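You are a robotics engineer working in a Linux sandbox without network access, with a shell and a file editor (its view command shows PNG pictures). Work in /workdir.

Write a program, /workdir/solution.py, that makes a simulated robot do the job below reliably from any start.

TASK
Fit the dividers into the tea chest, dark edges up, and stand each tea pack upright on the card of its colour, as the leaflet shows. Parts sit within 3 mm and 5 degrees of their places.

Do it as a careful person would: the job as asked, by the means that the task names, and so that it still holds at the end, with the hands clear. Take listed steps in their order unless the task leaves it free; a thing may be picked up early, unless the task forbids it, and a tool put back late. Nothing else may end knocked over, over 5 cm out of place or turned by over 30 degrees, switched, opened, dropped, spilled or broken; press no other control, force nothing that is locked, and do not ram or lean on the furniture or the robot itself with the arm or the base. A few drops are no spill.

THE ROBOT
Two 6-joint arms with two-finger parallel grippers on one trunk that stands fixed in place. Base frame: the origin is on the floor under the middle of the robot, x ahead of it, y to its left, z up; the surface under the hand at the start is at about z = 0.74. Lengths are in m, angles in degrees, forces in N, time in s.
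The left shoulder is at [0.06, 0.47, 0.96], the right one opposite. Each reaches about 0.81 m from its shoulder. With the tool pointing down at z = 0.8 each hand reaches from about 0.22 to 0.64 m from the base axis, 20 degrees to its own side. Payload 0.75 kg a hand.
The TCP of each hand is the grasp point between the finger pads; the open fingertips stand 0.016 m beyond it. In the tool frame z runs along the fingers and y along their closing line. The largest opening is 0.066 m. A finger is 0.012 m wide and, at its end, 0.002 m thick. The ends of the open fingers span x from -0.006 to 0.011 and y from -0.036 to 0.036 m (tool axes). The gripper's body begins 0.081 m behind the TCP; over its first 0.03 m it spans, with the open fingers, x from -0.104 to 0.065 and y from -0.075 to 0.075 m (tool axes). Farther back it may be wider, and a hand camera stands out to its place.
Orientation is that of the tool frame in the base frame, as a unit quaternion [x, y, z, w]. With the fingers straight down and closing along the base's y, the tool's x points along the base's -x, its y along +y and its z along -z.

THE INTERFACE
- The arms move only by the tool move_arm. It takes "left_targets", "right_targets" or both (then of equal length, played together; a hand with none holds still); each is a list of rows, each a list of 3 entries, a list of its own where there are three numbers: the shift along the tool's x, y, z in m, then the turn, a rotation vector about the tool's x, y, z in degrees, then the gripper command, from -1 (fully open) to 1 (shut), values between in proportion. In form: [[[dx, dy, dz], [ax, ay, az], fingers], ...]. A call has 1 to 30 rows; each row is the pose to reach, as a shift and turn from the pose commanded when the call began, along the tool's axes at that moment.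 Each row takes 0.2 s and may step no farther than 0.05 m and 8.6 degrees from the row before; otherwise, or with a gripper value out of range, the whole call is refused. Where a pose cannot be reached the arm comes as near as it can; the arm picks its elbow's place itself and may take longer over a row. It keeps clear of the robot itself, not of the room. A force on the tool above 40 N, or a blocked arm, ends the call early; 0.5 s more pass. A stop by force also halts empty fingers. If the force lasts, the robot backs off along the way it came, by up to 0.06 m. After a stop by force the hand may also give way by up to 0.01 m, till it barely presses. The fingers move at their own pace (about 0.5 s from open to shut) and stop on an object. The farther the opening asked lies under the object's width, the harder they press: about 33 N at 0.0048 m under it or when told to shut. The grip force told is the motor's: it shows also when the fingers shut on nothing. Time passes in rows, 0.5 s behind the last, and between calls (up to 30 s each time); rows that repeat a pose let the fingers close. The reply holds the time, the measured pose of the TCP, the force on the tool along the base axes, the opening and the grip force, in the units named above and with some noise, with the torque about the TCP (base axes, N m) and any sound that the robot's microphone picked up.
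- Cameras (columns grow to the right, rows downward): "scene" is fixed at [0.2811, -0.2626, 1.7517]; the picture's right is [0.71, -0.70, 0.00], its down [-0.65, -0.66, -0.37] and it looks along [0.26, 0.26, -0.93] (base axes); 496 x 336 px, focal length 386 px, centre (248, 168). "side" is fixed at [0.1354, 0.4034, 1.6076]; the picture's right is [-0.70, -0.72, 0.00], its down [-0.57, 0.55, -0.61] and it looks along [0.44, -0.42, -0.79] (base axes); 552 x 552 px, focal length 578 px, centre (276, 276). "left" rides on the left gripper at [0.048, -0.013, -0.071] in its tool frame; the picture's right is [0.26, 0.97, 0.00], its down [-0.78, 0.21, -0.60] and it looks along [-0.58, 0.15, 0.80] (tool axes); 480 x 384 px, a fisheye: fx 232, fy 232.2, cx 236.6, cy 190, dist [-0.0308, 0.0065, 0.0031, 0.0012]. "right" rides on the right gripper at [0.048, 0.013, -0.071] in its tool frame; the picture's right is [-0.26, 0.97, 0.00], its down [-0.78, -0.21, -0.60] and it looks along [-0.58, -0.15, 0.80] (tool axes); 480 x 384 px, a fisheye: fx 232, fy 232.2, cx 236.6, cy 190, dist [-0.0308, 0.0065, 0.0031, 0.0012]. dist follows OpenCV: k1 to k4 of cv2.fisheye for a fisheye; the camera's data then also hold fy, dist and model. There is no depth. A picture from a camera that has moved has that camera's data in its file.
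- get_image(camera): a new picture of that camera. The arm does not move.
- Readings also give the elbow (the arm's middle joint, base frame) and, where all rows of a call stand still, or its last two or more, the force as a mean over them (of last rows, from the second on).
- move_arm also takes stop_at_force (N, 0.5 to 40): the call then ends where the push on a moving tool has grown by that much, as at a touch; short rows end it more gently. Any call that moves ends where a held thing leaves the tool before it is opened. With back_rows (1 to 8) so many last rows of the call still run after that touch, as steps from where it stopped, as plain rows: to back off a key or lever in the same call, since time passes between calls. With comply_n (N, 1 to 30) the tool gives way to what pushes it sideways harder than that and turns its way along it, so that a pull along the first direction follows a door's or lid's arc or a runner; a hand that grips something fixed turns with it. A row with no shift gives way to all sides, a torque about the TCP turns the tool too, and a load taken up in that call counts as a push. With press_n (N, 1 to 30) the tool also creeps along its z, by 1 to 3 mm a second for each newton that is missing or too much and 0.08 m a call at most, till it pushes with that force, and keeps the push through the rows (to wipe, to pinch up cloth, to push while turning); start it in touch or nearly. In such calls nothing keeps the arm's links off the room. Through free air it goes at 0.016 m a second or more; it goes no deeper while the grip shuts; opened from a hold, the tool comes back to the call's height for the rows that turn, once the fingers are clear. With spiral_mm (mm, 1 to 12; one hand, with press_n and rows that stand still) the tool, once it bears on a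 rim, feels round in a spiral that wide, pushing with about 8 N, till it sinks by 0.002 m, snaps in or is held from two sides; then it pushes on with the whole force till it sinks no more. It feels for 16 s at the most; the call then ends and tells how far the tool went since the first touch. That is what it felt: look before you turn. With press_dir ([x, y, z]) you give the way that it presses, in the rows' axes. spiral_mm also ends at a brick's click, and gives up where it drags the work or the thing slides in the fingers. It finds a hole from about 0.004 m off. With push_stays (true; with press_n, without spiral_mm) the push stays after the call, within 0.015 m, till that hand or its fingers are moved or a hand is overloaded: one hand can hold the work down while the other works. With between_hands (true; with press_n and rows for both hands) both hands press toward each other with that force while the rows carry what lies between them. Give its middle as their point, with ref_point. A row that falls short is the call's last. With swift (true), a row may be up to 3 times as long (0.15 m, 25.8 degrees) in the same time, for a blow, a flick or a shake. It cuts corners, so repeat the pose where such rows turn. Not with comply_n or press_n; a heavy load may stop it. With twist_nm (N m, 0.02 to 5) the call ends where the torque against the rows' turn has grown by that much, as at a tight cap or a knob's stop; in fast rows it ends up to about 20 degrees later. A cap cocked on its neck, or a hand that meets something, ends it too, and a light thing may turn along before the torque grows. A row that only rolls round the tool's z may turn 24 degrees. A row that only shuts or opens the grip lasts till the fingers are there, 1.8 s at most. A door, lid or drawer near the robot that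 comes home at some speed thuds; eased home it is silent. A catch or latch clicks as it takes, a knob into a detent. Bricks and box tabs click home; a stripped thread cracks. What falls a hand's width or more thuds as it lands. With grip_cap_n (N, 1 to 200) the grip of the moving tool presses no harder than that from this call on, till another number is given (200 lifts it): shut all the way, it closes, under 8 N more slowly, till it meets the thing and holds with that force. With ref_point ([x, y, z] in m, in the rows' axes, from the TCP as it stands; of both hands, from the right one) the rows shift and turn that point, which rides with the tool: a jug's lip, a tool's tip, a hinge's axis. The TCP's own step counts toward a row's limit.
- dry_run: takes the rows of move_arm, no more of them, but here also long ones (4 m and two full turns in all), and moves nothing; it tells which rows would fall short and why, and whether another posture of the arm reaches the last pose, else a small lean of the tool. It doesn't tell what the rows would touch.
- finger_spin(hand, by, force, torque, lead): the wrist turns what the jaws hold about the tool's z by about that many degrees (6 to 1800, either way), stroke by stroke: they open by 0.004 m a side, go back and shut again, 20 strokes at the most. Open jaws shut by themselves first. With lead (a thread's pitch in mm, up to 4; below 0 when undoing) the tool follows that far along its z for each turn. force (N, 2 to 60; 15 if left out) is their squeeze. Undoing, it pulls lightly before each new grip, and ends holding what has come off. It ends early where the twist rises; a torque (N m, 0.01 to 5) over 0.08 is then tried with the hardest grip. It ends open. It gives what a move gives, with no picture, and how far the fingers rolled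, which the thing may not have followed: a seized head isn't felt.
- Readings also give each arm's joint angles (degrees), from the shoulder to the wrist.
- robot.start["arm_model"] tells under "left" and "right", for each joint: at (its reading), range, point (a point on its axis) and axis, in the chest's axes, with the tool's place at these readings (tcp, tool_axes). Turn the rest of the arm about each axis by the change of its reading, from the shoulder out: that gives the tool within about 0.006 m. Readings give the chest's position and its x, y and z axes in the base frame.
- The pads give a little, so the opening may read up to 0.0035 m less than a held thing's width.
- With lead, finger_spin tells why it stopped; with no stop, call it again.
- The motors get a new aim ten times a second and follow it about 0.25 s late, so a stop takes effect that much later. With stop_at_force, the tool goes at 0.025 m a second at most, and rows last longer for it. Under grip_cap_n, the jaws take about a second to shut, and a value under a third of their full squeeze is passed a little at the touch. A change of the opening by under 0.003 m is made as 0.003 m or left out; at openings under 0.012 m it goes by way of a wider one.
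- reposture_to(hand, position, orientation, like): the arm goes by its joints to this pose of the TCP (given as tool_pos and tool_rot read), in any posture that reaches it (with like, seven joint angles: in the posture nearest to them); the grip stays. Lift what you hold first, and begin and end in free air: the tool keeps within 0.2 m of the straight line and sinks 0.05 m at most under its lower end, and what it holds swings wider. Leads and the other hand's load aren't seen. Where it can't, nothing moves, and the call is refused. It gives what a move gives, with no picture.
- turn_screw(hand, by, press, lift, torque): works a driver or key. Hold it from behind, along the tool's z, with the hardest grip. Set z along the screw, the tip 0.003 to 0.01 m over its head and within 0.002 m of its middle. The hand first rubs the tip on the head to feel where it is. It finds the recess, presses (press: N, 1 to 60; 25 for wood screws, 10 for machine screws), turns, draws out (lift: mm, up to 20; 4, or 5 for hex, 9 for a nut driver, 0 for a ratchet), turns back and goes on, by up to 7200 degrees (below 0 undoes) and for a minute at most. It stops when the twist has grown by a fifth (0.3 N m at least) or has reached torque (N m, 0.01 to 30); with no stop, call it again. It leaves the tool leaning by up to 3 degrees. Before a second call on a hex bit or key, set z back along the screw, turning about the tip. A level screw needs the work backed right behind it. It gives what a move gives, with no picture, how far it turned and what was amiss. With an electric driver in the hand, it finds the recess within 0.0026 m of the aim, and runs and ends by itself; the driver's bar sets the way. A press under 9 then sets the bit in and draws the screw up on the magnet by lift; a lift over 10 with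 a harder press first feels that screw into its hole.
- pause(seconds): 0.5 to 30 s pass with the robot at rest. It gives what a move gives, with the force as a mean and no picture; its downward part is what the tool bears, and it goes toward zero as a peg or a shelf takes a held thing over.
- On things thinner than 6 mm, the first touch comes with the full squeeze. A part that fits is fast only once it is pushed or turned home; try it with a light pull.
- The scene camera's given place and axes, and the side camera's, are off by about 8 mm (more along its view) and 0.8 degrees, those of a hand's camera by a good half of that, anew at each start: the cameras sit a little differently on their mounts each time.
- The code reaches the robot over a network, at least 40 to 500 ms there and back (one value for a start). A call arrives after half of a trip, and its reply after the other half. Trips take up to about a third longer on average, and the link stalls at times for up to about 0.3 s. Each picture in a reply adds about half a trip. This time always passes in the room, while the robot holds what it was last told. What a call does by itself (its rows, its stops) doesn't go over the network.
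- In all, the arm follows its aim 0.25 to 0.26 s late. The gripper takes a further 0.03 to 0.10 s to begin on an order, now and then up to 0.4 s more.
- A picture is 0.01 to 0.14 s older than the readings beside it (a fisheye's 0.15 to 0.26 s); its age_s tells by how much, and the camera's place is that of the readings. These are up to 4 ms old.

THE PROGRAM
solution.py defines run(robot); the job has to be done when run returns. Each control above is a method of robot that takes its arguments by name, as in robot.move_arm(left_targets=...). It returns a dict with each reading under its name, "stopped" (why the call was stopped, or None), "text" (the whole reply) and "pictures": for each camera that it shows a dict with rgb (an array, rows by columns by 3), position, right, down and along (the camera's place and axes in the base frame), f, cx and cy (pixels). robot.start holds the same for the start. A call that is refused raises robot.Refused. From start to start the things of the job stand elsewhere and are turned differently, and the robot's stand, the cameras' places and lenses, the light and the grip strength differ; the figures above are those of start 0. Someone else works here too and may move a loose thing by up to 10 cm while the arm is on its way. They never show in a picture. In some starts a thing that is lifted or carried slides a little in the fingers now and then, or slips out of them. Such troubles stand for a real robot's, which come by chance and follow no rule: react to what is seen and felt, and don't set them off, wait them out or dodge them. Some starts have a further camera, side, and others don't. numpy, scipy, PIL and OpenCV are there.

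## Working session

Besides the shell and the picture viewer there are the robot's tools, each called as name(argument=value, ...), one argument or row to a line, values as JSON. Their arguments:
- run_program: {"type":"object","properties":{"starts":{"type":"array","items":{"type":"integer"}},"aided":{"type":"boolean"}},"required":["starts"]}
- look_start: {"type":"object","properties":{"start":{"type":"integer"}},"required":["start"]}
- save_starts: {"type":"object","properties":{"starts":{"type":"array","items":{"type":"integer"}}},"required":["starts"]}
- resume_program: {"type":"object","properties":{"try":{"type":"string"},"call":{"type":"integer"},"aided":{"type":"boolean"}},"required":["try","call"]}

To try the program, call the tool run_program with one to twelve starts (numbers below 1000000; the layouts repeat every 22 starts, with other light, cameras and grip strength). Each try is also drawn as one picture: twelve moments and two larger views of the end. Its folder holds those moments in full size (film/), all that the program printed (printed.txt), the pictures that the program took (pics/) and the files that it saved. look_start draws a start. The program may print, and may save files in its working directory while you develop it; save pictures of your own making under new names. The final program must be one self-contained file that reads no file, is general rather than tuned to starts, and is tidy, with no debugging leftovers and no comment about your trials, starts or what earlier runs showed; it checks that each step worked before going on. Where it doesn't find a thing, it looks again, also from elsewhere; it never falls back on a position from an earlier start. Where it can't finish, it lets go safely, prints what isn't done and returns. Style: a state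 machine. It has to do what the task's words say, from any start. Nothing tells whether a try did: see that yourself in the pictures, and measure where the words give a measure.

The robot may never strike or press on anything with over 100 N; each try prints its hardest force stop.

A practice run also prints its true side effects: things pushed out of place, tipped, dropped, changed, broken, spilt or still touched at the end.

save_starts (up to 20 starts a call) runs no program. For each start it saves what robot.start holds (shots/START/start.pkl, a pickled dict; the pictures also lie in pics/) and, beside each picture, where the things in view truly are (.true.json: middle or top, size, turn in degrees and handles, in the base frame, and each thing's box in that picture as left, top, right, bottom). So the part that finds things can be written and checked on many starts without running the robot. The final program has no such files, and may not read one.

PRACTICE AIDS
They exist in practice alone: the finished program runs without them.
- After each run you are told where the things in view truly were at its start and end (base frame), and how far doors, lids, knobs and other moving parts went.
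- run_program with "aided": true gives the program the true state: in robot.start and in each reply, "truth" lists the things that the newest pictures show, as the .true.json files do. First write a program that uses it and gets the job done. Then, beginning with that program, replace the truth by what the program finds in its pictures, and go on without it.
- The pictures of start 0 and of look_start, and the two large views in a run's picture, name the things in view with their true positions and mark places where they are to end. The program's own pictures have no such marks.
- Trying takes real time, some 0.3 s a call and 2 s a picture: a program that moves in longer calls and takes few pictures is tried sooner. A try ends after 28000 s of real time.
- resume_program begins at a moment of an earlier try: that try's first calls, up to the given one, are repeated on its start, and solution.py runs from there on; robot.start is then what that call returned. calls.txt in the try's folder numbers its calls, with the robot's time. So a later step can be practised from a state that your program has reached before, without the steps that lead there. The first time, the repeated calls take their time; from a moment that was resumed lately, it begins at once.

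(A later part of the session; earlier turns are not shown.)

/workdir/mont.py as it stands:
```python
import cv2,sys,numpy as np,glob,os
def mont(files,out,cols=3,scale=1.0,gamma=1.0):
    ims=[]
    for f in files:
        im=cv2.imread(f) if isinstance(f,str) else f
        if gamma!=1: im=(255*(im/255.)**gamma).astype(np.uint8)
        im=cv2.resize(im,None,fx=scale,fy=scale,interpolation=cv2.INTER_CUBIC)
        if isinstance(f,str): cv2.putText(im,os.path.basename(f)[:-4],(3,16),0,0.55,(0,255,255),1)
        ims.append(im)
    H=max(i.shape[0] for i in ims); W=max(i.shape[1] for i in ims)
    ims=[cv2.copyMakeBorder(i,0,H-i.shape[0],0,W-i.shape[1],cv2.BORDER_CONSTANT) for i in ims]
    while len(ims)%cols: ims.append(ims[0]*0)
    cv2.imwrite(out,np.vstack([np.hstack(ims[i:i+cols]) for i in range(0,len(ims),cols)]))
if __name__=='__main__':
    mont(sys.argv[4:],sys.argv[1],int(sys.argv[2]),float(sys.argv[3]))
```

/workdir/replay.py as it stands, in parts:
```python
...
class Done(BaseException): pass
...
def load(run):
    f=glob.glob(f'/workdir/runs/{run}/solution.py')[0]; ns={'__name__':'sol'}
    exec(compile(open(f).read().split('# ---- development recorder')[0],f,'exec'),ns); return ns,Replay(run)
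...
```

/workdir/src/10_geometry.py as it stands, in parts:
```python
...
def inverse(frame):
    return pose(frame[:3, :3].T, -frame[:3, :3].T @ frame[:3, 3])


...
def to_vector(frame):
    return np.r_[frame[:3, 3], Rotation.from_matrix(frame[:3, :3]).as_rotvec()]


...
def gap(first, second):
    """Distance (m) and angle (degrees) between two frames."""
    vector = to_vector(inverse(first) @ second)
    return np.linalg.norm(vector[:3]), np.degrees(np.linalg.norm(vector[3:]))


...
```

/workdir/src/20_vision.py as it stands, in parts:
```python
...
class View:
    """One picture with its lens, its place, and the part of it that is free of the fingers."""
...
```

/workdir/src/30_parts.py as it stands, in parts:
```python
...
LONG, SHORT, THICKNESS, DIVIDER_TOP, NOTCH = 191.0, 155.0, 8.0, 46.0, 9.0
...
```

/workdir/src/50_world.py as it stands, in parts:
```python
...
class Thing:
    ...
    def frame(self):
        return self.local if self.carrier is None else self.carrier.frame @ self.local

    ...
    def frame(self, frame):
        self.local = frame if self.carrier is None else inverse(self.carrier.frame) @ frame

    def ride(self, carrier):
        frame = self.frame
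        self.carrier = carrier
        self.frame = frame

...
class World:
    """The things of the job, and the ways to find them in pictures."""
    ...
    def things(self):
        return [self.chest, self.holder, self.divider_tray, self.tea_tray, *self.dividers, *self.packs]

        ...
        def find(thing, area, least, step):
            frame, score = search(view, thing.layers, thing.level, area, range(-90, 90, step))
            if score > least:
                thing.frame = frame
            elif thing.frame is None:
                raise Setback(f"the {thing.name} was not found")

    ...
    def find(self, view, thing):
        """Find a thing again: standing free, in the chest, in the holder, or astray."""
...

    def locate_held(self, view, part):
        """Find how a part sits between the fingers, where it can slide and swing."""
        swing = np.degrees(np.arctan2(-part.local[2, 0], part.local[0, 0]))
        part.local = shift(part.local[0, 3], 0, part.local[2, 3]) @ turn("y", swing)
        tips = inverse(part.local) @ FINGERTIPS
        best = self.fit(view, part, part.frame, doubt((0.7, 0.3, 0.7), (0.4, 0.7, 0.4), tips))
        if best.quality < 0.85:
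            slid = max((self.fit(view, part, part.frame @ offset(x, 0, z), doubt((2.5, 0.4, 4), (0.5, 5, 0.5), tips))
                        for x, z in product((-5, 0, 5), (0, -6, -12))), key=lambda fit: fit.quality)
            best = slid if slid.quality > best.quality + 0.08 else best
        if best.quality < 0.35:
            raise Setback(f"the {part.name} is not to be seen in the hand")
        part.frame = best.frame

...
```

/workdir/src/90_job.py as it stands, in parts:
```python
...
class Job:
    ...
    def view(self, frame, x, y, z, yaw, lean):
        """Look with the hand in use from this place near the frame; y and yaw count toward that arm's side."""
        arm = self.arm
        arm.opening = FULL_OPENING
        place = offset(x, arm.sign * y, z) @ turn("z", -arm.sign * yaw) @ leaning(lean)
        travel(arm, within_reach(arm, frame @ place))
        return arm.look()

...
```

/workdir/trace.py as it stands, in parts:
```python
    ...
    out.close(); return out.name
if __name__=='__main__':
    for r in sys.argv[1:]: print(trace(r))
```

View /workdir/v/m.png

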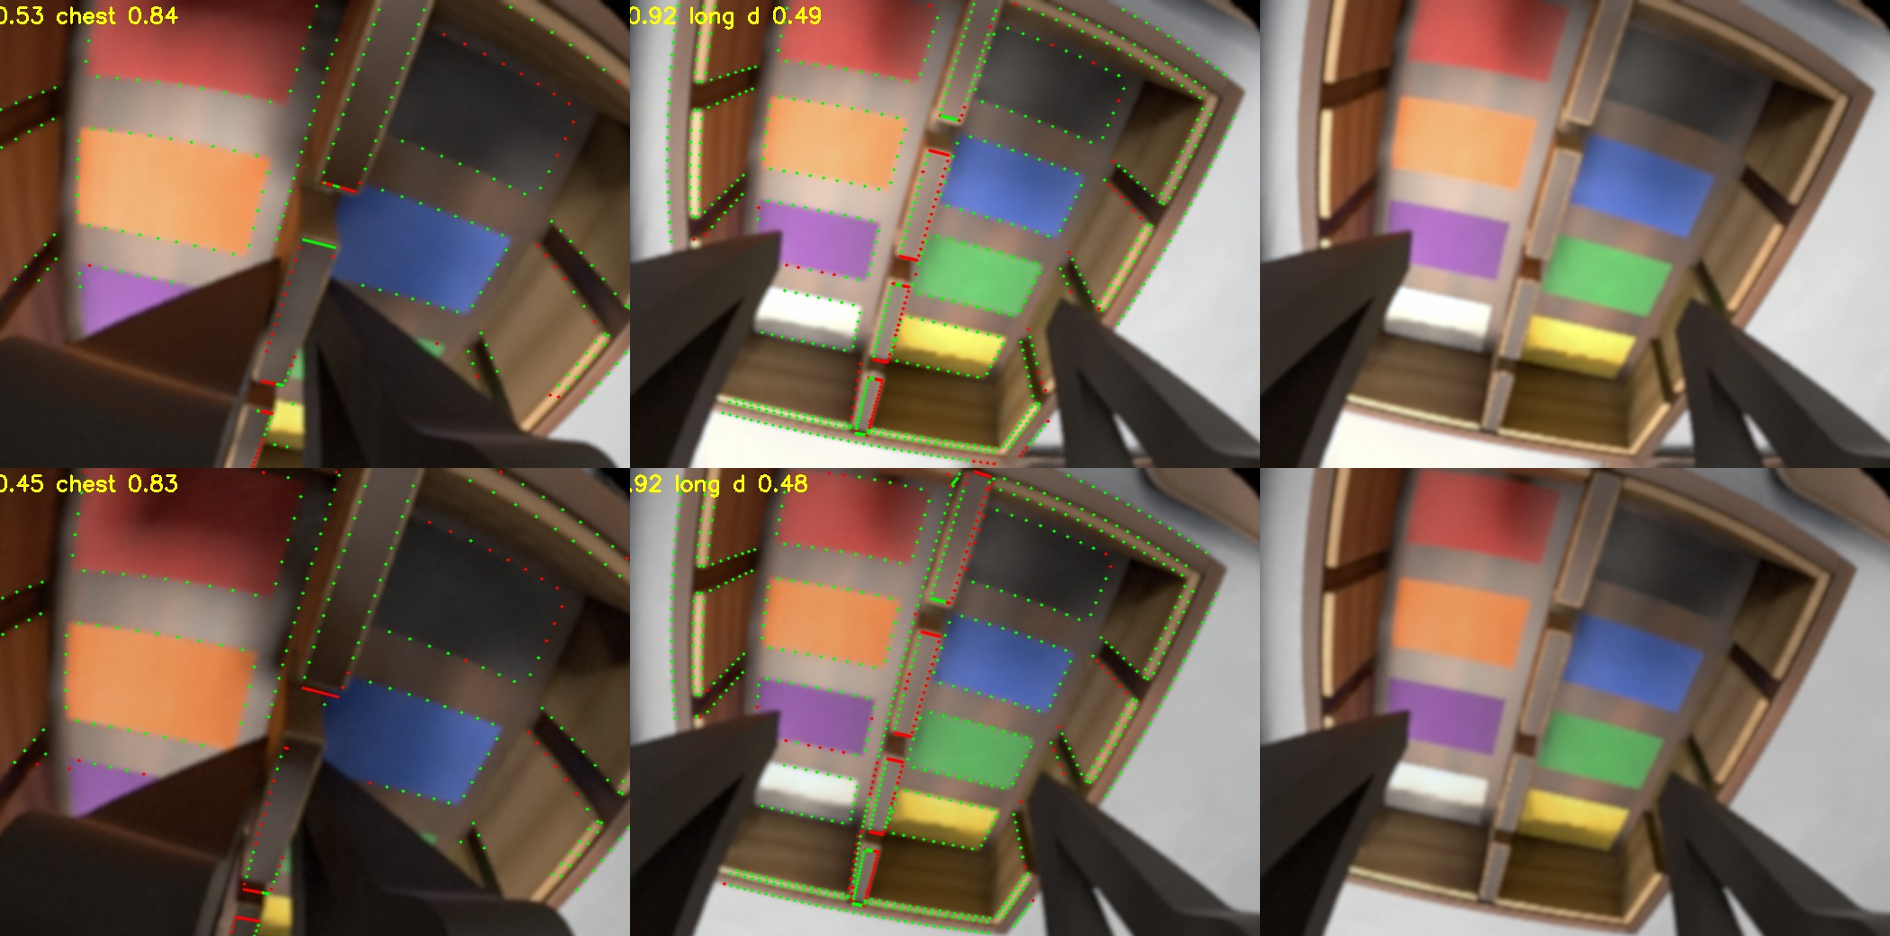

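```bash
cd /workdir && mkdir -p /tmp/dv && df -h /tmp | tail -1 && rm -rf /tmp/tr/0[012]* /tmp/all_* /tmp/k_0* /tmp/r_0* /tmp/s_0* /tmp/b_0*; cat > dv.py <<'EOF'
"""dv.py RUN: collect the divider looks of a try"""
import sys,pickle,replay,lib
from lib import np
run=sys.argv[1]; ns,rob=replay.load(run); ns['print']=lambda *a:None; out=[]
W=ns['World']
def note(kind,w,view,part):
    if part not in w.dividers: return
    T=w.things(); tr=[t for t in rob.log[rob.i][2].get('truth') or [] if 'divider' in t['name'] and t['name'].endswith('divider')]
    out.append(dict(run=run,i=rob.i,kind=kind,k=T.index(part),frames=[t.frame for t in T],carriers=[T.index(t.carrier) if t.carrier in T else (None if t.carrier is None else 'arm') for t in T],arm=part.carrier.frame if part.carrier else None,seat=part.seat,astray=part.astray,view={**view.__dict__,'rgb':view.rgb.astype(np.float16)},truth=tr))
def hook(name):
    f=getattr(W,name)
    def g(w,view,part):
        if part in w.packs: raise replay.Done()
        note(name,w,view,part); f(w,view,part)
    setattr(W,name,g)
hook('find'); hook('locate_held')
fc=W.follow_chest
def g(w,view):
    fc(w,view)
    if out and out[-1]['i']==rob.i: out[-1]['chest']=w.chest.frame
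W.follow_chest=g
try: ns['run'](rob)
except replay.Done: pass
pickle.dump(out,open(f'/tmp/dv/{run}.pkl','wb'))
EOF
(ls runs | grep "^027\|^03[456]" | OMP_NUM_THREADS=1 OPENBLAS_NUM_THREADS=1 xargs -P2 -n1 python3 dv.py; du -sh /tmp/dv)
```

```text
/dev/vda        252G   16G   67G  19% /
1.5G	/tmp/dv
```

```bash
cd /workdir && cat > t_dv.py <<'EOF'
import os; os.environ['OMP_NUM_THREADS']=os.environ['OPENBLAS_NUM_THREADS']='1'
from lib import *
import lib,glob,types
from multiprocessing import Pool
def setup(d):
    w=World(); T=w.things()
    for t,F in zip(T,d['frames']): t.frame=F
    for t,c in zip(T,d['carriers']):
        if c is not None: t.ride(types.SimpleNamespace(frame=d['arm']) if c=='arm' else T[c])
    part=T[d['k']]; part.seat=d['seat']; part.astray=d['astray']
    v=View.__new__(View); v.__dict__=dict(d['view']); v.rgb=v.rgb.astype(np.float32)
    w.fits=[]; real=w.fit
    def fit(view,thing,*a,**k):
        f=real(view,thing,*a,**k)
        if thing is part: w.fits.append(f)
        return f
    w.fit=fit
    if 'chest' in d: w.follow_chest=lambda view:setattr(w.chest,'frame',d['chest'])
    return w,part,v
def one(f):
    D=pickle.load(open(f,'rb')); R=[]; last=None; local=None
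    for n,d in enumerate(D):
        w,part,v=setup(d); tag=f"{d['run'][:3]}-{d['run'][9:]} {d['i']} {part.name[:4]}"
        if d['kind']=='find':
            if part.carrier not in (w.chest,w.holder): last=local=None; continue
            seated=part.carrier is w.chest; before=part.local
            try: w.find(v,part)
            except Setback: part.frame=w.fits[-1].frame
            last,local=part.frame,None
            e=to_vector(inverse((part.seat if seated else before)@part.middle)@part.local@part.middle)
            R.append((('check ' if seated else 'holder ')+('long' if part.length==LONG else 'short'),tag,w.fits[-1].quality,*e[:3]*1e3,*np.degrees(e[3:])))
        else:
            if local is not None: part.local=local
            elif last is not None: part.frame=d['arm']@inverse(D[n-1]['view']['place']@inverse(inverse(d['arm'])@v.place))@last if False else part.frame
            try: w.locate_held(v,part)
            except Setback: pass
            local=part.local; q=min(w.fits,key=lambda f:gap(f.frame,part.frame)[0]).quality
            final=n+1<len(D) and D[n+1]['kind']=='find' and D[n+1]['carriers'][d['k']]==0 and 'chest' in d
            e=to_vector(inverse(d['chest']@part.seat@part.middle)@part.frame@part.middle) if final else np.zeros(6)
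            R.append((('home ' if final else 'held ')+('long' if part.length==LONG else 'short'),tag,q,*e[:3]*1e3,*np.degrees(e[3:])))
    return R
if __name__=='__main__':
    R=sum(Pool(2).map(one,sorted(glob.glob('/tmp/dv/*.pkl')),1),[])
    for k in sorted({r[0] for r in R}):
        S=[r for r in R if r[0]==k]; A=np.array([r[2:] for r in S]); e=np.linalg.norm(A[:,1:4],axis=1)
        print(f'{k:13}',len(A),'q',np.percentile(A[:,0],[0,5,50]),'mean',A[:,1:4].mean(0),'sd',A[:,1:].std(0),'| lowq',S[A[:,0].argmin()][1],'| worst',*[f'{S[j][1]} {e[j]:.1f}' for j in np.argsort(-e)[:2] if e[j]])
EOF
time python3 t_dv.py
```

```text
check long    41 q [0.48 0.54 0.66] mean [0.14 0.16 1.11] sd [0.31 0.41 0.72 0.31 0.22 0.11] | lowq 036-80 82 long | worst 036-80 82 long 2.8 036-70 91 long 2.8
check short   105 q [0.71 0.76 0.84] mean [ 0.48 -0.27 -0.34] sd [0.29 0.43 0.21 0.29 0.07 0.13] | lowq 036-81 121 midd | worst 035-75 176 left 1.4 034-65 148 righ 1.4
held long     138 q [0.44 0.48 0.6 ] mean [0. 0. 0.] sd [0. 0. 0. 0. 0. 0.] | lowq 036-80 74 long | worst
held short    344 q [0.54 0.6  0.7 ] mean [0. 0. 0.] sd [0. 0. 0. 0. 0. 0.] | lowq 027-34 144 righ | worst
holder long   114 q [0.68 0.73 0.83] mean [-0.13  0.01  0.23] sd [0.21 0.08 0.2  0.16 0.14 0.04] | lowq 036-80 54 long | worst 035-109 69 long 0.8 036-84 57 long 0.8
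holder short  315 q [0.67 0.78 0.87] mean [0.05 0.02 0.03] sd [0.15 0.09 0.2  0.19 0.11 0.04] | lowq 035-73 192 left | worst 035-68 145 left 1.0 035-69 134 left 0.7
home long     38 q [0.43 0.49 0.61] mean [-0.08  0.11  0.44] sd [0.54 0.33 0.88 0.12 0.66 0.14] | lowq 035-109 85 long | worst 035-109 85 long 3.7 036-80 77 long 3.2
home short    105 q [0.43 0.53 0.66] mean [-0.1  -0.59  0.48] sd [0.53 0.31 0.81 0.22 0.9  0.21] | lowq 027-34 156 righ | worst 027-55 100 midd 4.1 036-83 135 midd 3.4
real	2m40.681s
user	5m11.784s
sys	0m1.447s
```

```bash
cd /workdir && ls && wc -l src/* && cat build.sh && cat src/10_geometry.py src/20_vision.py
```

```text
an1.pkl
an1.py
an2.py
base_dev.py
build.sh
bundle.py
chestfit.pkl
cmp.py
collect.py
devtail.py
dv.py
e1.py
ed.py
endcheck.py
ex.py
exp1.py
exp2.py
exp3.py
exp_drop.py
exp_park.py
fc.py
fc2.py
final_v1.py
fing0.pkl
fing1.pkl
first.py
fitchest.py
fitfinger.py
fsets.py
held.py
kin.py
kinfit.pkl
lib.py
mont.py
moved.py
off.pkl
oor.py
pics
pics.py
reach.py
replay.py
runs
seeks.py
shots
show.py
solution.py
src
src_v1
src_v2
src_v3
src_v4
start0
t_a.py
t_b1.py
t_b2.py
t_c2.py
t_c3.py
t_c4.py
t_c5.py
t_c6.py
t_c7.py
t_cal.py
t_collect.py
t_dims.py
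t_dims2.py
t_dims3.py
t_dims4.py
t_dv.py
t_first.py
t_held.py
t_held2.py
t_home.py
t_joint.py
t_k1.py
t_k2.py
t_kin.py
t_lag.py
t_lag2.py
t_lag3.py
t_lag4.py
t_lay.py
t_off.py
t_off2.py
t_p2.py
t_packs.py
t_r1.py
t_r2.py
t_scene.py
t_seek.py
t_weak.py
t_z.py
tail_drop.py
tail_dry.py
tail_faces.py
tail_topple.py
tr.sh
trace.py
trall.sh
truth.py
tt.py
unused.py
v
views.pkl
vis.py
weak.py
   95 src/10_geometry.py
  317 src/20_vision.py
  164 src/30_parts.py
  212 src/40_arm.py
  298 src/50_world.py
  421 src/60_skills.py
  307 src/90_job.py
 1814 total
#!/bin/bash
# build.sh final | build.sh dev [mainfile]
cd /workdir
if [ "$1" = final ]; then cat src/[1-9]*.py | grep -v "# DEV" > solution.py; else cat src/[1-8]*.py ${2:-src/9*.py} devtail.py > solution.py; fi
python3 -c "import ast;ast.parse(open('solution.py').read())" && wc -l solution.py
"""Fit the dividers into the tea chest and stand each tea pack on the card of its colour.

A fixed camera finds the things roughly; the hand cameras then fit their outlines closely. The chest is
drawn into reach, the left hand fits the dividers, the right hand the packs, and the chest is pushed back.
The state machine that does this is Job, at the end of the file.

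Poses are 4 x 4 matrices in m. The sizes of things, the finger openings and small distances are in mm.
"""

from collections import Counter
from contextlib import suppress
from copy import deepcopy
from itertools import product

import cv2
import numpy as np
from scipy.ndimage import grey_dilation
from scipy.optimize import least_squares, linear_sum_assignment
from scipy.spatial.transform import Rotation

MM = 0.001


# ---------------------------------------------------------------- geometry

def pose(rotation=np.eye(3), position=(0, 0, 0)):
    frame = np.eye(4)
    frame[:3, :3], frame[:3, 3] = rotation, position
    return frame


def shift(x=0.0, y=0.0, z=0.0):
    return pose(position=(x, y, z))


def offset(x=0.0, y=0.0, z=0.0):
    """A shift given in mm."""
    return shift(x * MM, y * MM, z * MM)


def turn(axis, degrees):
    return pose(Rotation.from_euler(axis, degrees, degrees=True).as_matrix())


def inverse(frame):
    return pose(frame[:3, :3].T, -frame[:3, :3].T @ frame[:3, 3])


def carry(frame, points):
    return np.asarray(points, float) @ frame[:3, :3].T + frame[:3, 3]


def from_vector(vector):
    """A frame from a shift (m) and a rotation vector (rad)."""
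    return pose(Rotation.from_rotvec(vector[3:]).as_matrix(), vector[:3])


def to_vector(frame):
    return np.r_[frame[:3, 3], Rotation.from_matrix(frame[:3, :3]).as_rotvec()]


def orthonormal(columns):
    left, _, right = np.linalg.svd(np.array(columns, float).T)
    return left @ right


def unit(vectors):
    return vectors / (np.linalg.norm(vectors, axis=-1, keepdims=True) + 1e-12)


def heading(frame):
    return np.degrees(np.arctan2(frame[1, 0], frame[0, 0]))


def wrapped(degrees, period=360.0):
    return (degrees + period / 2) % period - period / 2


def gap(first, second):
    """Distance (m) and angle (degrees) between two frames."""
    vector = to_vector(inverse(first) @ second)
    return np.linalg.norm(vector[:3]), np.degrees(np.linalg.norm(vector[3:]))


def blend(first, second, share):
    return first @ from_vector(share * to_vector(inverse(first) @ second))


def doubt(millimetres, degrees, frame=np.eye(4)):
    """Covariance of a pose that is unsure by so much along and about the axes of frame."""
    sigma = np.r_[np.broadcast_to(millimetres, 3) * MM, np.radians(np.broadcast_to(degrees, 3))]
    rotation = frame[:3, :3]
    lever = np.cross(frame[:3, 3], rotation.T).T
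    adjoint = np.block([[rotation, lever], [np.zeros((3, 3)), rotation]])
    return adjoint @ np.diag(sigma ** 2) @ adjoint.T


# ---------------------------------------------------------------- pictures

TABLE = 0.74
BENCH = (0.20, 0.80, -0.58, 0.58)
HUES = {"red": (0, 9), "orange": (24, 8), "yellow": (50, 11), "green": (125, 35),
        "blue": (218, 22), "purple": (283, 25)}


def ramp(value, low, high):
    return np.clip((value - low) / (high - low), 0.0, 1.0)


def likeness(rgb, colour, faded=False):
    """How much white-balanced pixels look like the named colour, from 0 to 1; faded allows for glare and shade."""
    hsv = cv2.cvtColor(np.ascontiguousarray(rgb, np.float32), cv2.COLOR_RGB2HSV)
    hue, saturation, value = hsv[..., 0], hsv[..., 1], hsv[..., 2]
    if colour == "white":
        return ramp(saturation, 0.28, 0.18) * ramp(value, 170, 225)
    if colour == "black":
        return ramp(saturation * value, 24, 12) * ramp(value, 125, 95)
    if colour == "table":
        return ramp(saturation, 0.2, 0.12) * ramp(value, 60, 100)
    if colour == "wood":
        return ramp(abs(hue - 36), 11, 7) * ramp(saturation, 0.28, 0.37) * ramp(value, 30, 60)
    if colour == "brown":
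        return ramp(abs(wrapped(hue - 20)), 28, 20) * ramp(saturation, 0.1, 0.2)
    if colour == "cool":
        return ramp(abs(hue - 200), 115, 100) * ramp(saturation, 0.25, 0.4) * ramp(value, 40, 70)
    middle, spread = HUES[colour]
    least = {"red": 0.4, "orange": 0.4, "yellow": 0.22 - 0.17 * ramp(value, 240, 252)}.get(colour, 0.22)
    if faded:
        least, spread, value = least * (0.9 - 0.6 * ramp(value, 160, 220)), 1.2 * spread, 3 * value
    return (ramp(abs(wrapped(hue - middle)), 1.5 * spread, 0.8 * spread)
            * ramp(saturation, least, least + 0.12) * ramp(saturation * value, 15, 35))


class View:
    """One picture with its lens, its place, and the part of it that is free of the fingers."""

    def __init__(self, picture, place=None, balance=None):
        self.rgb = cv2.GaussianBlur(picture["rgb"].astype(np.float32), (0, 0), 0.6)
        self.focal = np.array([picture["f"], picture.get("fy", picture["f"])])
        self.centre = np.array([picture["cx"], picture["cy"]])
        self.distortion = picture.get("dist")
        self.place = self.told_place(picture) if place is None else place
        self.free = np.zeros(self.rgb.shape[:2], np.uint8)
        self.free[2:-2, 2:-2] = 1
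        if self.distortion is not None:
            rows, columns = np.indices(self.free.shape)
            self.free[np.hypot(columns - self.centre[0], rows - self.centre[1]) > 234] = 0
        self.balance = self.table_balance() if balance is None else balance
        self.rgb *= 1 + (self.balance - 1) * ramp(self.rgb[..., 1:2], 254, 235)

    @staticmethod
    def told_place(picture):
        return pose(orthonormal([picture["right"], picture["down"], picture["along"]]), picture["position"])

    def pixels(self, points, frame=np.eye(4)):
        """Where points, given in frame, lie in the picture."""
        seen = carry(inverse(self.place) @ frame, points)
        if self.distortion is None:
            return seen[..., :2] / seen[..., 2:] * self.focal + self.centre
        radius = np.hypot(seen[..., :1], seen[..., 1:2]) + 1e-12
        angle = np.minimum(np.arctan2(radius, seen[..., 2:]), 1.7)
        stretch = np.polyval([*self.distortion[::-1], 1.0], angle ** 2)
        return seen[..., :2] * (angle * stretch / radius) * self.focal + self.centre

    @staticmethod
    def sample(image, pixels):
        return cv2.remap(image, pixels.astype(np.float32), None, cv2.INTER_LINEAR)

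    def table_balance(self):
        """Gains that turn the grey table neutral."""
        pixels = self.pixels(grid((0.21, 0.6, -0.5, 0.5), TABLE, 5 * MM))
        colours = self.sample(self.rgb, pixels)[self.sample(self.free, pixels) > 0]
        colours = colours[(colours.min(1) > 90) & (colours.max(1) < 250)]
        if len(colours) < 20:
            return np.ones(3, np.float32)
        tint = np.ptp(colours, axis=1) / colours.max(1)
        colours = colours[tint < np.percentile(tint, 20) + 0.1]
        return np.median(colours.mean(1, keepdims=True) / colours, axis=0)

    def cover(self, corners, frame, margin=3):
        """Rule out the pixels of a convex body."""
        corners = np.asarray(corners, float)
        share = np.linspace(0, 1, 9)[:, None, None, None]
        points = (corners[:, None] * share + corners[None] * (1 - share)).reshape(-1, 3)
        outline = cv2.convexHull(np.round(self.pixels(points, frame)).astype(np.int32))
        cv2.fillConvexPoly(self.free, outline, 0)
        cv2.polylines(self.free, [outline], True, 0, 2 * margin)


def grid(area, height, step):
    x, y = np.meshgrid(np.arange(area[0] + step / 2, area[1], step),
                       np.arange(area[2] + step / 2, area[3], step), indexing="ij")
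    return np.stack([x, y, np.full_like(x, height)], axis=-1)


def around(point, reach):
    return point[0] - reach, point[0] + reach, point[1] - reach, point[1] + reach


def search(view, layers, level, area, headings):
    """Slide a pattern of coloured layers (colour, weight, points) over an area.

    Returns the best pose and its score; a perfect match scores the sum of the positive weights.
    """
    step = 3 * MM
    half = int(max(np.linalg.norm(points[:, :2], axis=1).max() for *_, points in layers) / step) + 2
    wide = np.add(area, np.array([-1, 1, -1, 1]) * half * step)
    maps = []
    for colour, weight, points in layers:
        cells = grid(wide, level + points[0, 2], step)
        pixels = view.pixels(cells)
        seen = view.sample(likeness(view.rgb, colour), pixels)
        seen = cv2.morphologyEx(seen, cv2.MORPH_CLOSE, np.ones((3, 3)))
        maps.append(weight * np.where(view.sample(view.free, pixels) > 0, seen, 0.4).astype(np.float32))
    best = None, -np.inf
    for angle in headings:
        total = 0.0
        for (*_, points), values in zip(layers, maps):
            kernel = np.zeros((2 * half + 1, 2 * half + 1), np.float32)
            spots = np.round(carry(turn("z", angle), points)[:, :2] / step).astype(int) + half
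            np.add.at(kernel, tuple(spots.T), 1.0 / len(spots))
            total = total + cv2.filter2D(values, -1, kernel)[half:-half, half:-half]
        row, column = np.unravel_index(total.argmax(), total.shape)
        if total[row, column] > best[1]:
            best = shift(*cells[row + half, column + half, :2], level) @ turn("z", angle), total[row, column]
    return best


# ---------------------------------------------------------------- fitting outlines

class Shape:
    """Edges to look for, and the boxes that can hide them. Measures are given in mm."""

    def __init__(self):
        self.points, self.along, self.inward = np.zeros((3, 0, 3))
        self.kinds = np.zeros(0, object)
        self.boxes = []

    def line(self, start, end, inward, kind, spacing=4.0):
        start, end = np.array(start, float), np.array(end, float)
        count = max(2, int(np.linalg.norm(end - start) / spacing + 0.123))
        points = start + (end - start) * ((np.arange(count) + 0.7) / (count + 0.4))[:, None]
        self.points = np.vstack([self.points, points * MM])
        self.along = np.vstack([self.along, np.tile(unit(end - start), (count, 1))])
        self.inward = np.vstack([self.inward, np.tile(unit(np.array(inward, float)), (count, 1))])
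        self.kinds = np.append(self.kinds, [kind] * count)

    def rectangle(self, x0, x1, y0, y1, z, kind, sides="xXyY", spacing=4.0):
        lines = {"x": ((x0, y0, z), (x0, y1, z), (x1 - x0, 0, 0)), "X": ((x1, y0, z), (x1, y1, z), (x0 - x1, 0, 0)),
                 "y": ((x0, y0, z), (x1, y0, z), (0, y1 - y0, 0)), "Y": ((x0, y1, z), (x1, y1, z), (0, y0 - y1, 0))}
        for side in sides:
            self.line(*lines[side], kind, spacing)

    def box(self, corner, opposite, eye=None, outline=None, crease=None, spacing=4.0):
        """A solid box; with eye, also its outline and its inner creases as seen from there."""
        low, high = np.minimum(corner, opposite) * 1.0, np.maximum(corner, opposite) * 1.0
        self.boxes.append((np.eye(4), low * MM, high * MM))
        if eye is None:
            return
        for axis in range(3):
            across = [(axis + 1) % 3, (axis + 2) % 3]
            for signs in np.array([(-1, -1), (-1, 1), (1, -1), (1, 1)]):
                start, end, inward = low.copy(), high.copy(), np.zeros(3)
                start[across] = end[across] = np.where(signs > 0, high[across], low[across])
                inward[across] = -signs
                facing = unit(eye / MM - (start + end) / 2)[across] * signs
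                if facing.min() < 0 < facing.max() and outline:
                    self.line(start, end, inward, outline, spacing)
                elif facing.min() > 0.06 and crease:
                    self.line(start, end, inward, crease, spacing)

    def add(self, other, frame, edges=True):
        self.boxes += [(frame @ inner, low, high) for inner, low, high in other.boxes]
        if edges:
            self.points = np.vstack([self.points, carry(frame, other.points)])
            self.along = np.vstack([self.along, other.along @ frame[:3, :3].T])
            self.inward = np.vstack([self.inward, other.inward @ frame[:3, :3].T])
            self.kinds = np.append(self.kinds, other.kinds)
        return self

    def distance(self, points):
        """Roughly how far each point is from the boxes; inside, it is below zero."""
        least = np.inf
        for frame, low, high in self.boxes:
            local = carry(inverse(frame), points)
            least = np.minimum(least, np.maximum(low - local, local - high).max(-1))
        return least

    def visible(self, eye):
        shown = np.ones(len(self.points), bool)
        for frame, low, high in self.boxes:
            origin = carry(inverse(frame), eye)
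            rays = carry(inverse(frame), self.points) - origin + 1e-12
            first, second = (low + 0.1 * MM - origin) / rays, (high - 0.1 * MM - origin) / rays
            enter, leave = np.minimum(first, second).max(1), np.maximum(first, second).min(1)
            shown &= ~((enter < leave) & (enter < 1) & (leave > 0))
        return shown


def plausible(kind, inner, outer):
    """How well the colours on the two sides of a step suit this kind of edge, from 0 to 1."""
    lighter = np.log((inner.max(-1) + 15) / (outer.max(-1) + 15))
    if kind == "light":
        return ramp(lighter, 0.0, 0.12)
    if kind == "dark":
        return ramp(-lighter, 0.0, 0.12)
    if kind == "finger":
        return ramp(-lighter, 0.1, 0.4) * ramp(inner.max(-1), 130, 90) * ramp(outer.max(-1), 50, 90)
    if kind in ("strip", "strip end"):
        outside = ramp((outer - inner) @ np.array([0.5, 0.5, -0.8]), 2, 10)
        if kind == "strip end":
            outside = np.maximum(outside, likeness(outer, "cool"))
        return outside * (1 - 0.7 * likeness(inner, "wood")) * (1 - likeness(inner, "cool"))
    if kind == "wood":
        return 0.35 + 0.65 * likeness(inner, "wood")
    if kind == "card":
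        return np.maximum(ramp(lighter, 0.0, 0.12), likeness(outer, "brown") - 0.7 * likeness(inner, "brown"))
    if kind == "tray":
        return likeness(inner, "brown") * likeness(outer, "table")
    colour, *crease = kind.split()
    if colour == "white":
        inside, outside = (ramp(np.ptp(rgb, axis=-1) / (rgb.max(-1) + 1), 0.42, 0.3) * ramp(rgb.max(-1), 55, 85)
                           for rgb in (inner, outer))
        return inside * (outside if crease else 0.6 + 0.4 * ramp(lighter, 0.0, 0.12))
    inside, outside = (np.maximum(likeness(rgb, colour), 0.7 * likeness(rgb, colour, faded=True))
                       for rgb in (inner, outer))
    return np.maximum(inside * (outside if crease else 1 - 0.5 * outside), 0.28)


class Steps:
    """The colour steps that lie across a shape's edges in a picture, near where a pose puts them."""

    PITCH = 0.5

    def __init__(self, view, shape, frame, root, least_reach):
        shown = shape.visible(carry(inverse(frame), view.place[:3, 3]))
        shown &= view.sample(view.free, view.pixels(shape.points, frame)[None])[0] > 0
        self.count = int(shown.sum())
        if self.count < 8:
            return
        self.points, self.kinds = shape.points[shown], shape.kinds[shown]
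        self.spots = view.pixels(self.points, frame)
        slope = np.stack([view.pixels(self.points + 1e-5 * axis, frame) - self.spots for axis in np.eye(3)], 1) / 1e-5
        tangent = unit(np.einsum("ni,nij->nj", shape.along[shown], slope))
        normal = tangent[:, ::-1] * (-1, 1)
        self.normal = normal * np.sign(np.einsum("ni,nij,nj->n", shape.inward[shown], slope, normal))[:, None]
        push = np.einsum("nij,nj->ni", slope, self.normal)
        self.effect = np.hstack([push, np.cross(self.points, push)]) @ root
        self.spread = np.linalg.norm(self.effect, axis=1)
        self.reach = int(np.clip(3 * np.percentile(self.spread, 90), 5, 60)) if least_reach is None else least_reach
        offsets = np.arange(-self.reach - 2, self.reach + 2.1, self.PITCH)
        track = self.spots[:, None] + offsets[:, None] * self.normal[:, None]
        colours = sum(view.sample(view.rgb, track + side * tangent[:, None]) for side in (-1, 0, 1)) / 3
        free = view.sample(view.free, track) > 0
        change = np.linalg.norm(colours[:, 4:] - colours[:, :-4] + colours[:, 3:-1] - colours[:, 1:-3], axis=-1)
        before, here, after = change[:, 1:-3], change[:, 2:-2], change[:, 3:-1]
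        self.offsets = offsets[4:-4] + self.PITCH * np.clip(
            0.5 * (before - after) / np.minimum(before - 2 * here + after, -1e-6), -0.5, 0.5)
        contrast = here * np.clip(70 / (colours[:, 4:-4].max(-1) + 1), 1, 2)
        self.weights = ramp(contrast, 6, 40) ** 0.5 * ((here > before) & (here >= after) & free[:, 8:] & free[:, :-8])
        for kind in set(self.kinds):
            rows = self.kinds == kind
            self.weights[rows] *= plausible(kind, colours[rows, 7:-1], colours[rows, 1:-7])

    def best_guess(self):
        """The change of pose, in units of its doubt, that explains the most steps."""
        random = np.random.default_rng(0)
        leaders, scale = np.zeros((1, 6)), 1.2
        for draws in (4000, 2000, 1500, 1000, 1000):
            width = max(0.8, 0.25 * scale * np.median(self.spread)) / self.PITCH
            span = np.arange(-int(2 * width), int(2 * width) + 1)
            table = grey_dilation(self.weights, structure=-(span[None] / (2 * width)) ** 2, mode="constant")
            table[:, [0, -1]] = 0
            guesses = leaders[random.integers(len(leaders), size=draws)] + scale * random.normal(size=(draws, 6))
            guesses = np.vstack([leaders, guesses])
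            cells = np.round((guesses @ self.effect.T + self.reach) / self.PITCH).astype(int)
            score = table[np.arange(self.count), np.clip(cells, 0, table.shape[1] - 1)].mean(1)
            leaders = guesses[np.argsort(0.003 * (guesses ** 2).sum(1) - score)[:30]]
            scale *= 0.45
        return leaders[0]

    def nearest(self, width):
        """For each point the offset of the likeliest step close by, and the trust in it."""
        trust = self.weights / (1 + (self.offsets / width) ** 2) ** 2
        choice = np.arange(self.count), trust.argmax(1)
        return self.offsets[choice], trust[choice]


class Fit:
    """A shape's pose in a picture: frame, its covariance, and the share of the edges that were found."""

    def __init__(self, view, outline, frame, covariance):
        self.frame, self.covariance, self.quality, self.count, self.found = frame, covariance, 0.0, 0, 0
        root = np.linalg.cholesky(covariance + 1e-12 * np.eye(6))
        change = np.zeros(6)
        for share, width in ((1, None), (0.3, None), (1, 3.0), (1, 2.0), (1, 1.5), (1, 1.2), (1, 1.2)):
            if width is None or width > 2:
                shape = outline(carry(inverse(self.frame), view.place[:3, 3]))
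            steps = Steps(view, shape, self.frame, share * root, width and 4)
            if steps.count < 8:
                return
            if width is None:
                change = change + share * steps.best_guess()
            else:
                offsets, trust = steps.nearest(width)
                information = steps.effect.T @ (steps.effect * trust[:, None]) + np.eye(6)
                change = change + np.linalg.solve(information, steps.effect.T @ (offsets * trust) - change)
            self.frame = frame @ from_vector(root @ change)
        self.covariance = root @ np.linalg.inv(information) @ root.T
        self.count, self.found = steps.count, (trust > 0.2).sum()
        self.quality = self.found / np.hypot(self.count, 50)
        self.steps = steps  # DEV
```

```bash
cd /workdir && cat src/30_parts.py
```

```text
# ---------------------------------------------------------------- the parts (mm)

CHEST_X, CHEST_Y, CHEST_TOP = 86.0, 104.0, 59.2
WALL, LINING, LINING_TOP, FLOOR, FEET = 8.0, 3.8, 57.2, 11.0, 5.0
SLOT, PITCH, ROW = 9.4, 48.0, 39.0
CARD_X, CARD_Y = 28.2, 16.2
LONG, SHORT, THICKNESS, DIVIDER_TOP, NOTCH = 191.0, 155.0, 8.0, 46.0, 9.0
PACK = np.array([64.5, 34.5, 82.0])
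HOLDER_X, HOLDER_Y, HOLDER_FLOOR, HOLDER_TOP, RAIL = 109.7, 59.8, 6.0, 17.8, 11.6
HOLDER_SLOTS = (-90.0, -30.0, 30.0, 90.0)
TRAY_X, TRAY_Y, TRAY_FLOOR, TRAY_TOP = 167.5, 135.0, 4.0, 12.0
COMPARTMENTS = [(x, k * PITCH) for x in (ROW, -ROW) for k in (1.5, 0.5, -0.5, -1.5)]
COLOURS = [*HUES, "white", "black"]

FINGER_PARTS = (
    [(8.3, 0, 16), (-1.5, 0, 15), (8.3, 1.5, 16), (17, 4, -27), (17, 20.5, -27), (-17, 4, -27), (-17, 20.5, -27)],
    [(17, 4, -27), (-17, 4, -27), (19, 36, -30), (-18, 36, -30), (23, 42, -42), (-23, 42, -42),
     (25, 34, -62), (-30, 34, -62), (25, 6, -62), (-30, 6, -62)])


def hand_points(opening):
    """Points on the outside of the fingers and of the gripper's body, in the tool frame."""
    finger = [(x, y, 16 - up) for up in range(0, 43, 6)
              for x in (8.3 + 0.2 * up, 3.5, -1.2 - 0.37 * up) for y in (0, 1.4 + 0.44 * up)] + FINGER_PARTS[1]
    finger = np.add(finger, (0, opening / 2, 0))
    body = list(product(np.linspace(-104, 65, 7), np.linspace(-75, 75, 7), (-81, -120, -160, -200)))
    return np.vstack([finger, finger * (1, -1, 1), body, *product((35, 65), (-30, 0, 30), [-64])]) * MM


def finger_shape(opening):
    shape = Shape()
    for sign in (-1, 1):
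        def corner(x, y, z):
            return x, sign * (opening / 2 + y), z
        shape.line(corner(7.0, -0.05, 14.8), corner(-0.7, -0.1, 14.7), (0, sign, -1), "finger", 1.5)
        shape.line(corner(-1.19, -0.1, 14.72), corner(-22.68, 5.96, -44.0), (0.2, sign, 0), "finger", 3.0)
        shape.line(corner(8.27, 1.34, 16.0), corner(16.67, 19.89, -26.0), (-1, 0, 0), "finger", 3.0)
    return shape


def fixtures_shape():
    """The bench and the robot's own body, in the base frame."""
    shape = Shape()
    shape.box((0, -1000, 0), (1000, 1000, TABLE / MM))
    shape.box((-180, -1000, 0), (180, 1000, 835))
    return shape


def chest_shape(eye=None):
    shape = Shape()
    shape.box((-CHEST_X, -CHEST_Y, FEET), (CHEST_X, CHEST_Y, FLOOR))
    for angle in (0, 90, 180, 270):
        deep, wide, slots = (CHEST_Y, CHEST_X, [0]) if angle % 180 else (CHEST_X, CHEST_Y, [-PITCH, 0, PITCH])
        side, face = Shape(), deep - WALL - LINING
        side.box((deep - WALL, -wide, FEET), (deep, wide, CHEST_TOP))
        contour = FEET if eye is not None and carry(turn("z", -angle), eye)[0] > deep * MM else CHEST_TOP
        side.line((deep, WALL - wide, contour), (deep, wide - WALL, contour), (-1, 0, 0), "dark")
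        ends = [WALL + LINING - wide, *(y + s * SLOT / 2 for y in slots for s in (-1, 1)), wide - WALL - LINING]
        for start, end in zip(ends[::2], ends[1::2]):
            side.box((face, start, 0), (deep - WALL, end, LINING_TOP))
            side.rectangle(face, deep - WALL, start, end, LINING_TOP, "light", "xX")
        for y in slots:
            for sign in (-1, 1):
                edge = y + sign * SLOT / 2
                side.line((face, edge, FLOOR), (face, edge, LINING_TOP), (0, sign, 0), "light", 6.0)
                side.line((face, edge, LINING_TOP), (deep - WALL, edge, LINING_TOP), (0, sign, 0), "light")
        shape.add(side, turn("z", angle))
    for x, y in COMPARTMENTS:
        shape.rectangle(x - CARD_X, x + CARD_X, y - CARD_Y, y + CARD_Y, FLOOR + 0.3, "card", spacing=6.0)
    return shape


def divider_shape(length, eye=None):
    """A divider standing dark edge up: the long one notched on top, a short one underneath."""
    shape, half, side = Shape(), length / 2, THICKNESS / 2
    notches = (-PITCH, 0, PITCH) if length == LONG else (0,)
    ends = [-half, *(x + s * NOTCH / 2 for x in notches for s in (-1, 1)), half]
    heights = (0, DIVIDER_TOP / 2) if length == LONG else (DIVIDER_TOP / 2, DIVIDER_TOP)
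    shape.box((-half, -side, heights[0]), (half, side, heights[1]))
    for start, end in zip(ends[::2], ends[1::2]):
        shape.box((start, -side, 0), (end, side, DIVIDER_TOP))
        strip = start + 1, end - 1, 1 - side, side - 1, DIVIDER_TOP + 0.2
        shape.rectangle(*strip, "strip", "yY", 2.5)
        shape.rectangle(*strip, "strip end", "xX", 0.4)
    if eye is not None:
        near = np.copysign(side, eye[1])
        if abs(eye[1]) > (side + 4) * MM:
            shape.line((-half, near, 0), (half, near, 0), (0, 0, 1), "wood")
            for sign in (-1, 1):
                y = -near if sign * eye[0] > half * MM else near
                shape.line((sign * half, y, 0), (sign * half, y, DIVIDER_TOP), (-sign, -np.sign(y), 0), "wood")
        if abs(eye[1]) > eye[2]:
            shape.line((-half, near, DIVIDER_TOP), (half, near, DIVIDER_TOP), (0, 0, -1), "wood")
            for x, sign in product(notches, (-1, 1)):
                start, end = ((x + sign * NOTCH / 2, near, DIVIDER_TOP - z) for z in heights)
                shape.line(start, end, (sign, 0, 0), "light", 1.5)
    return shape


def holder_shape(eye=None):
    shape = Shape()
    shape.box((-HOLDER_X, -HOLDER_Y, 0), (HOLDER_X, HOLDER_Y, HOLDER_FLOOR))
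    shape.rectangle(-HOLDER_X, HOLDER_X, RAIL - HOLDER_Y, HOLDER_Y - RAIL, HOLDER_FLOOR, "light", "xX", 3.0)
    ends = [-HOLDER_X, *(x + s * RAIL / 2 for x in HOLDER_SLOTS for s in (-1, 1)), HOLDER_X]
    for sign in (-1, 1):
        for start, end in zip(ends[::2], ends[1::2]):
            inner, outer = sign * (HOLDER_Y - RAIL), sign * HOLDER_Y
            shape.box((start, inner, 0), (end, outer, HOLDER_TOP))
            shape.rectangle(start, end, inner, outer, HOLDER_TOP, "light", spacing=3.0)
    return shape


def tray_shape(eye=None):
    shape = Shape()
    shape.box((-TRAY_X, -TRAY_Y, 0), (TRAY_X, TRAY_Y, TRAY_FLOOR))
    for sign in (-1, 1):
        shape.box((sign * TRAY_X, -TRAY_Y, 0), (sign * (TRAY_X - 4), TRAY_Y, TRAY_TOP - 1))
        shape.box((-TRAY_X, sign * TRAY_Y, 0), (TRAY_X, sign * (TRAY_Y - 4), TRAY_TOP - 1))
    shape.rectangle(-TRAY_X, TRAY_X, 25 - TRAY_Y, TRAY_Y - 25, TRAY_TOP - 1, "tray", "xX")
    shape.rectangle(25 - TRAY_X, TRAY_X - 25, -TRAY_Y, TRAY_Y, TRAY_TOP - 1, "tray", "yY")
    return shape


def pack_shape(colour, eye=None):
    shape = Shape()
    shape.box(PACK * (-0.5, -0.5, 0), PACK * (0.5, 0.5, 1), eye, colour, colour + " crease", 2.5)
    return shape


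def patch(half_x, half_y, z, band=None, at=(0, 0)):
    """Points that fill a level rectangle, or only a band along its border."""
    points = grid((-half_x, half_x, -half_y, half_y), z, 2.0).reshape(-1, 3)
    if band:
        points = points[(abs(points[:, 0]) > half_x - band) | (abs(points[:, 1]) > half_y - band)]
    return (points + (*at, 0)) * MM


def chest_layers():
    return [("brown", 0.8, patch(CHEST_X, CHEST_Y, CHEST_TOP, 12)),
            ("brown", -0.8, patch(CHEST_X + 14, CHEST_Y + 14, CHEST_TOP, 12)),
            ("cool", 1.0, patch(CHEST_X - 16, CHEST_Y - 16, FLOOR)),
            ("table", -0.5, patch(CHEST_X, CHEST_Y, FLOOR))]


def holder_layers():
    return [("wood", 0.5, patch(HOLDER_X, HOLDER_Y, HOLDER_TOP)),
            ("wood", 0.5, patch(HOLDER_X, HOLDER_Y, HOLDER_TOP, 12)),
            ("wood", -0.8, patch(HOLDER_X + 24, HOLDER_Y + 24, HOLDER_TOP, 20))]


def tray_layers():
    return [("table", -1.0, patch(TRAY_X, TRAY_Y, TRAY_TOP, 24)),
            ("brown", 0.5, patch(TRAY_X, TRAY_Y, TRAY_TOP, 24)),
            ("table", 0.5, patch(TRAY_X + 20, TRAY_Y + 20, TRAY_TOP, 18))]


def box_layers(colour, size):
    half_x, half_y, height = size * (0.5, 0.5, 1)
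    body = 0.0 if colour == "white" else 0.3
    return [(colour, 1 - body, patch(half_x, half_y, height, 8)),
            (colour, body, patch(half_x, half_y, 0.3 * height)),
            (colour, -0.8, patch(half_x + 10, half_y + 10, height, 8))]
```

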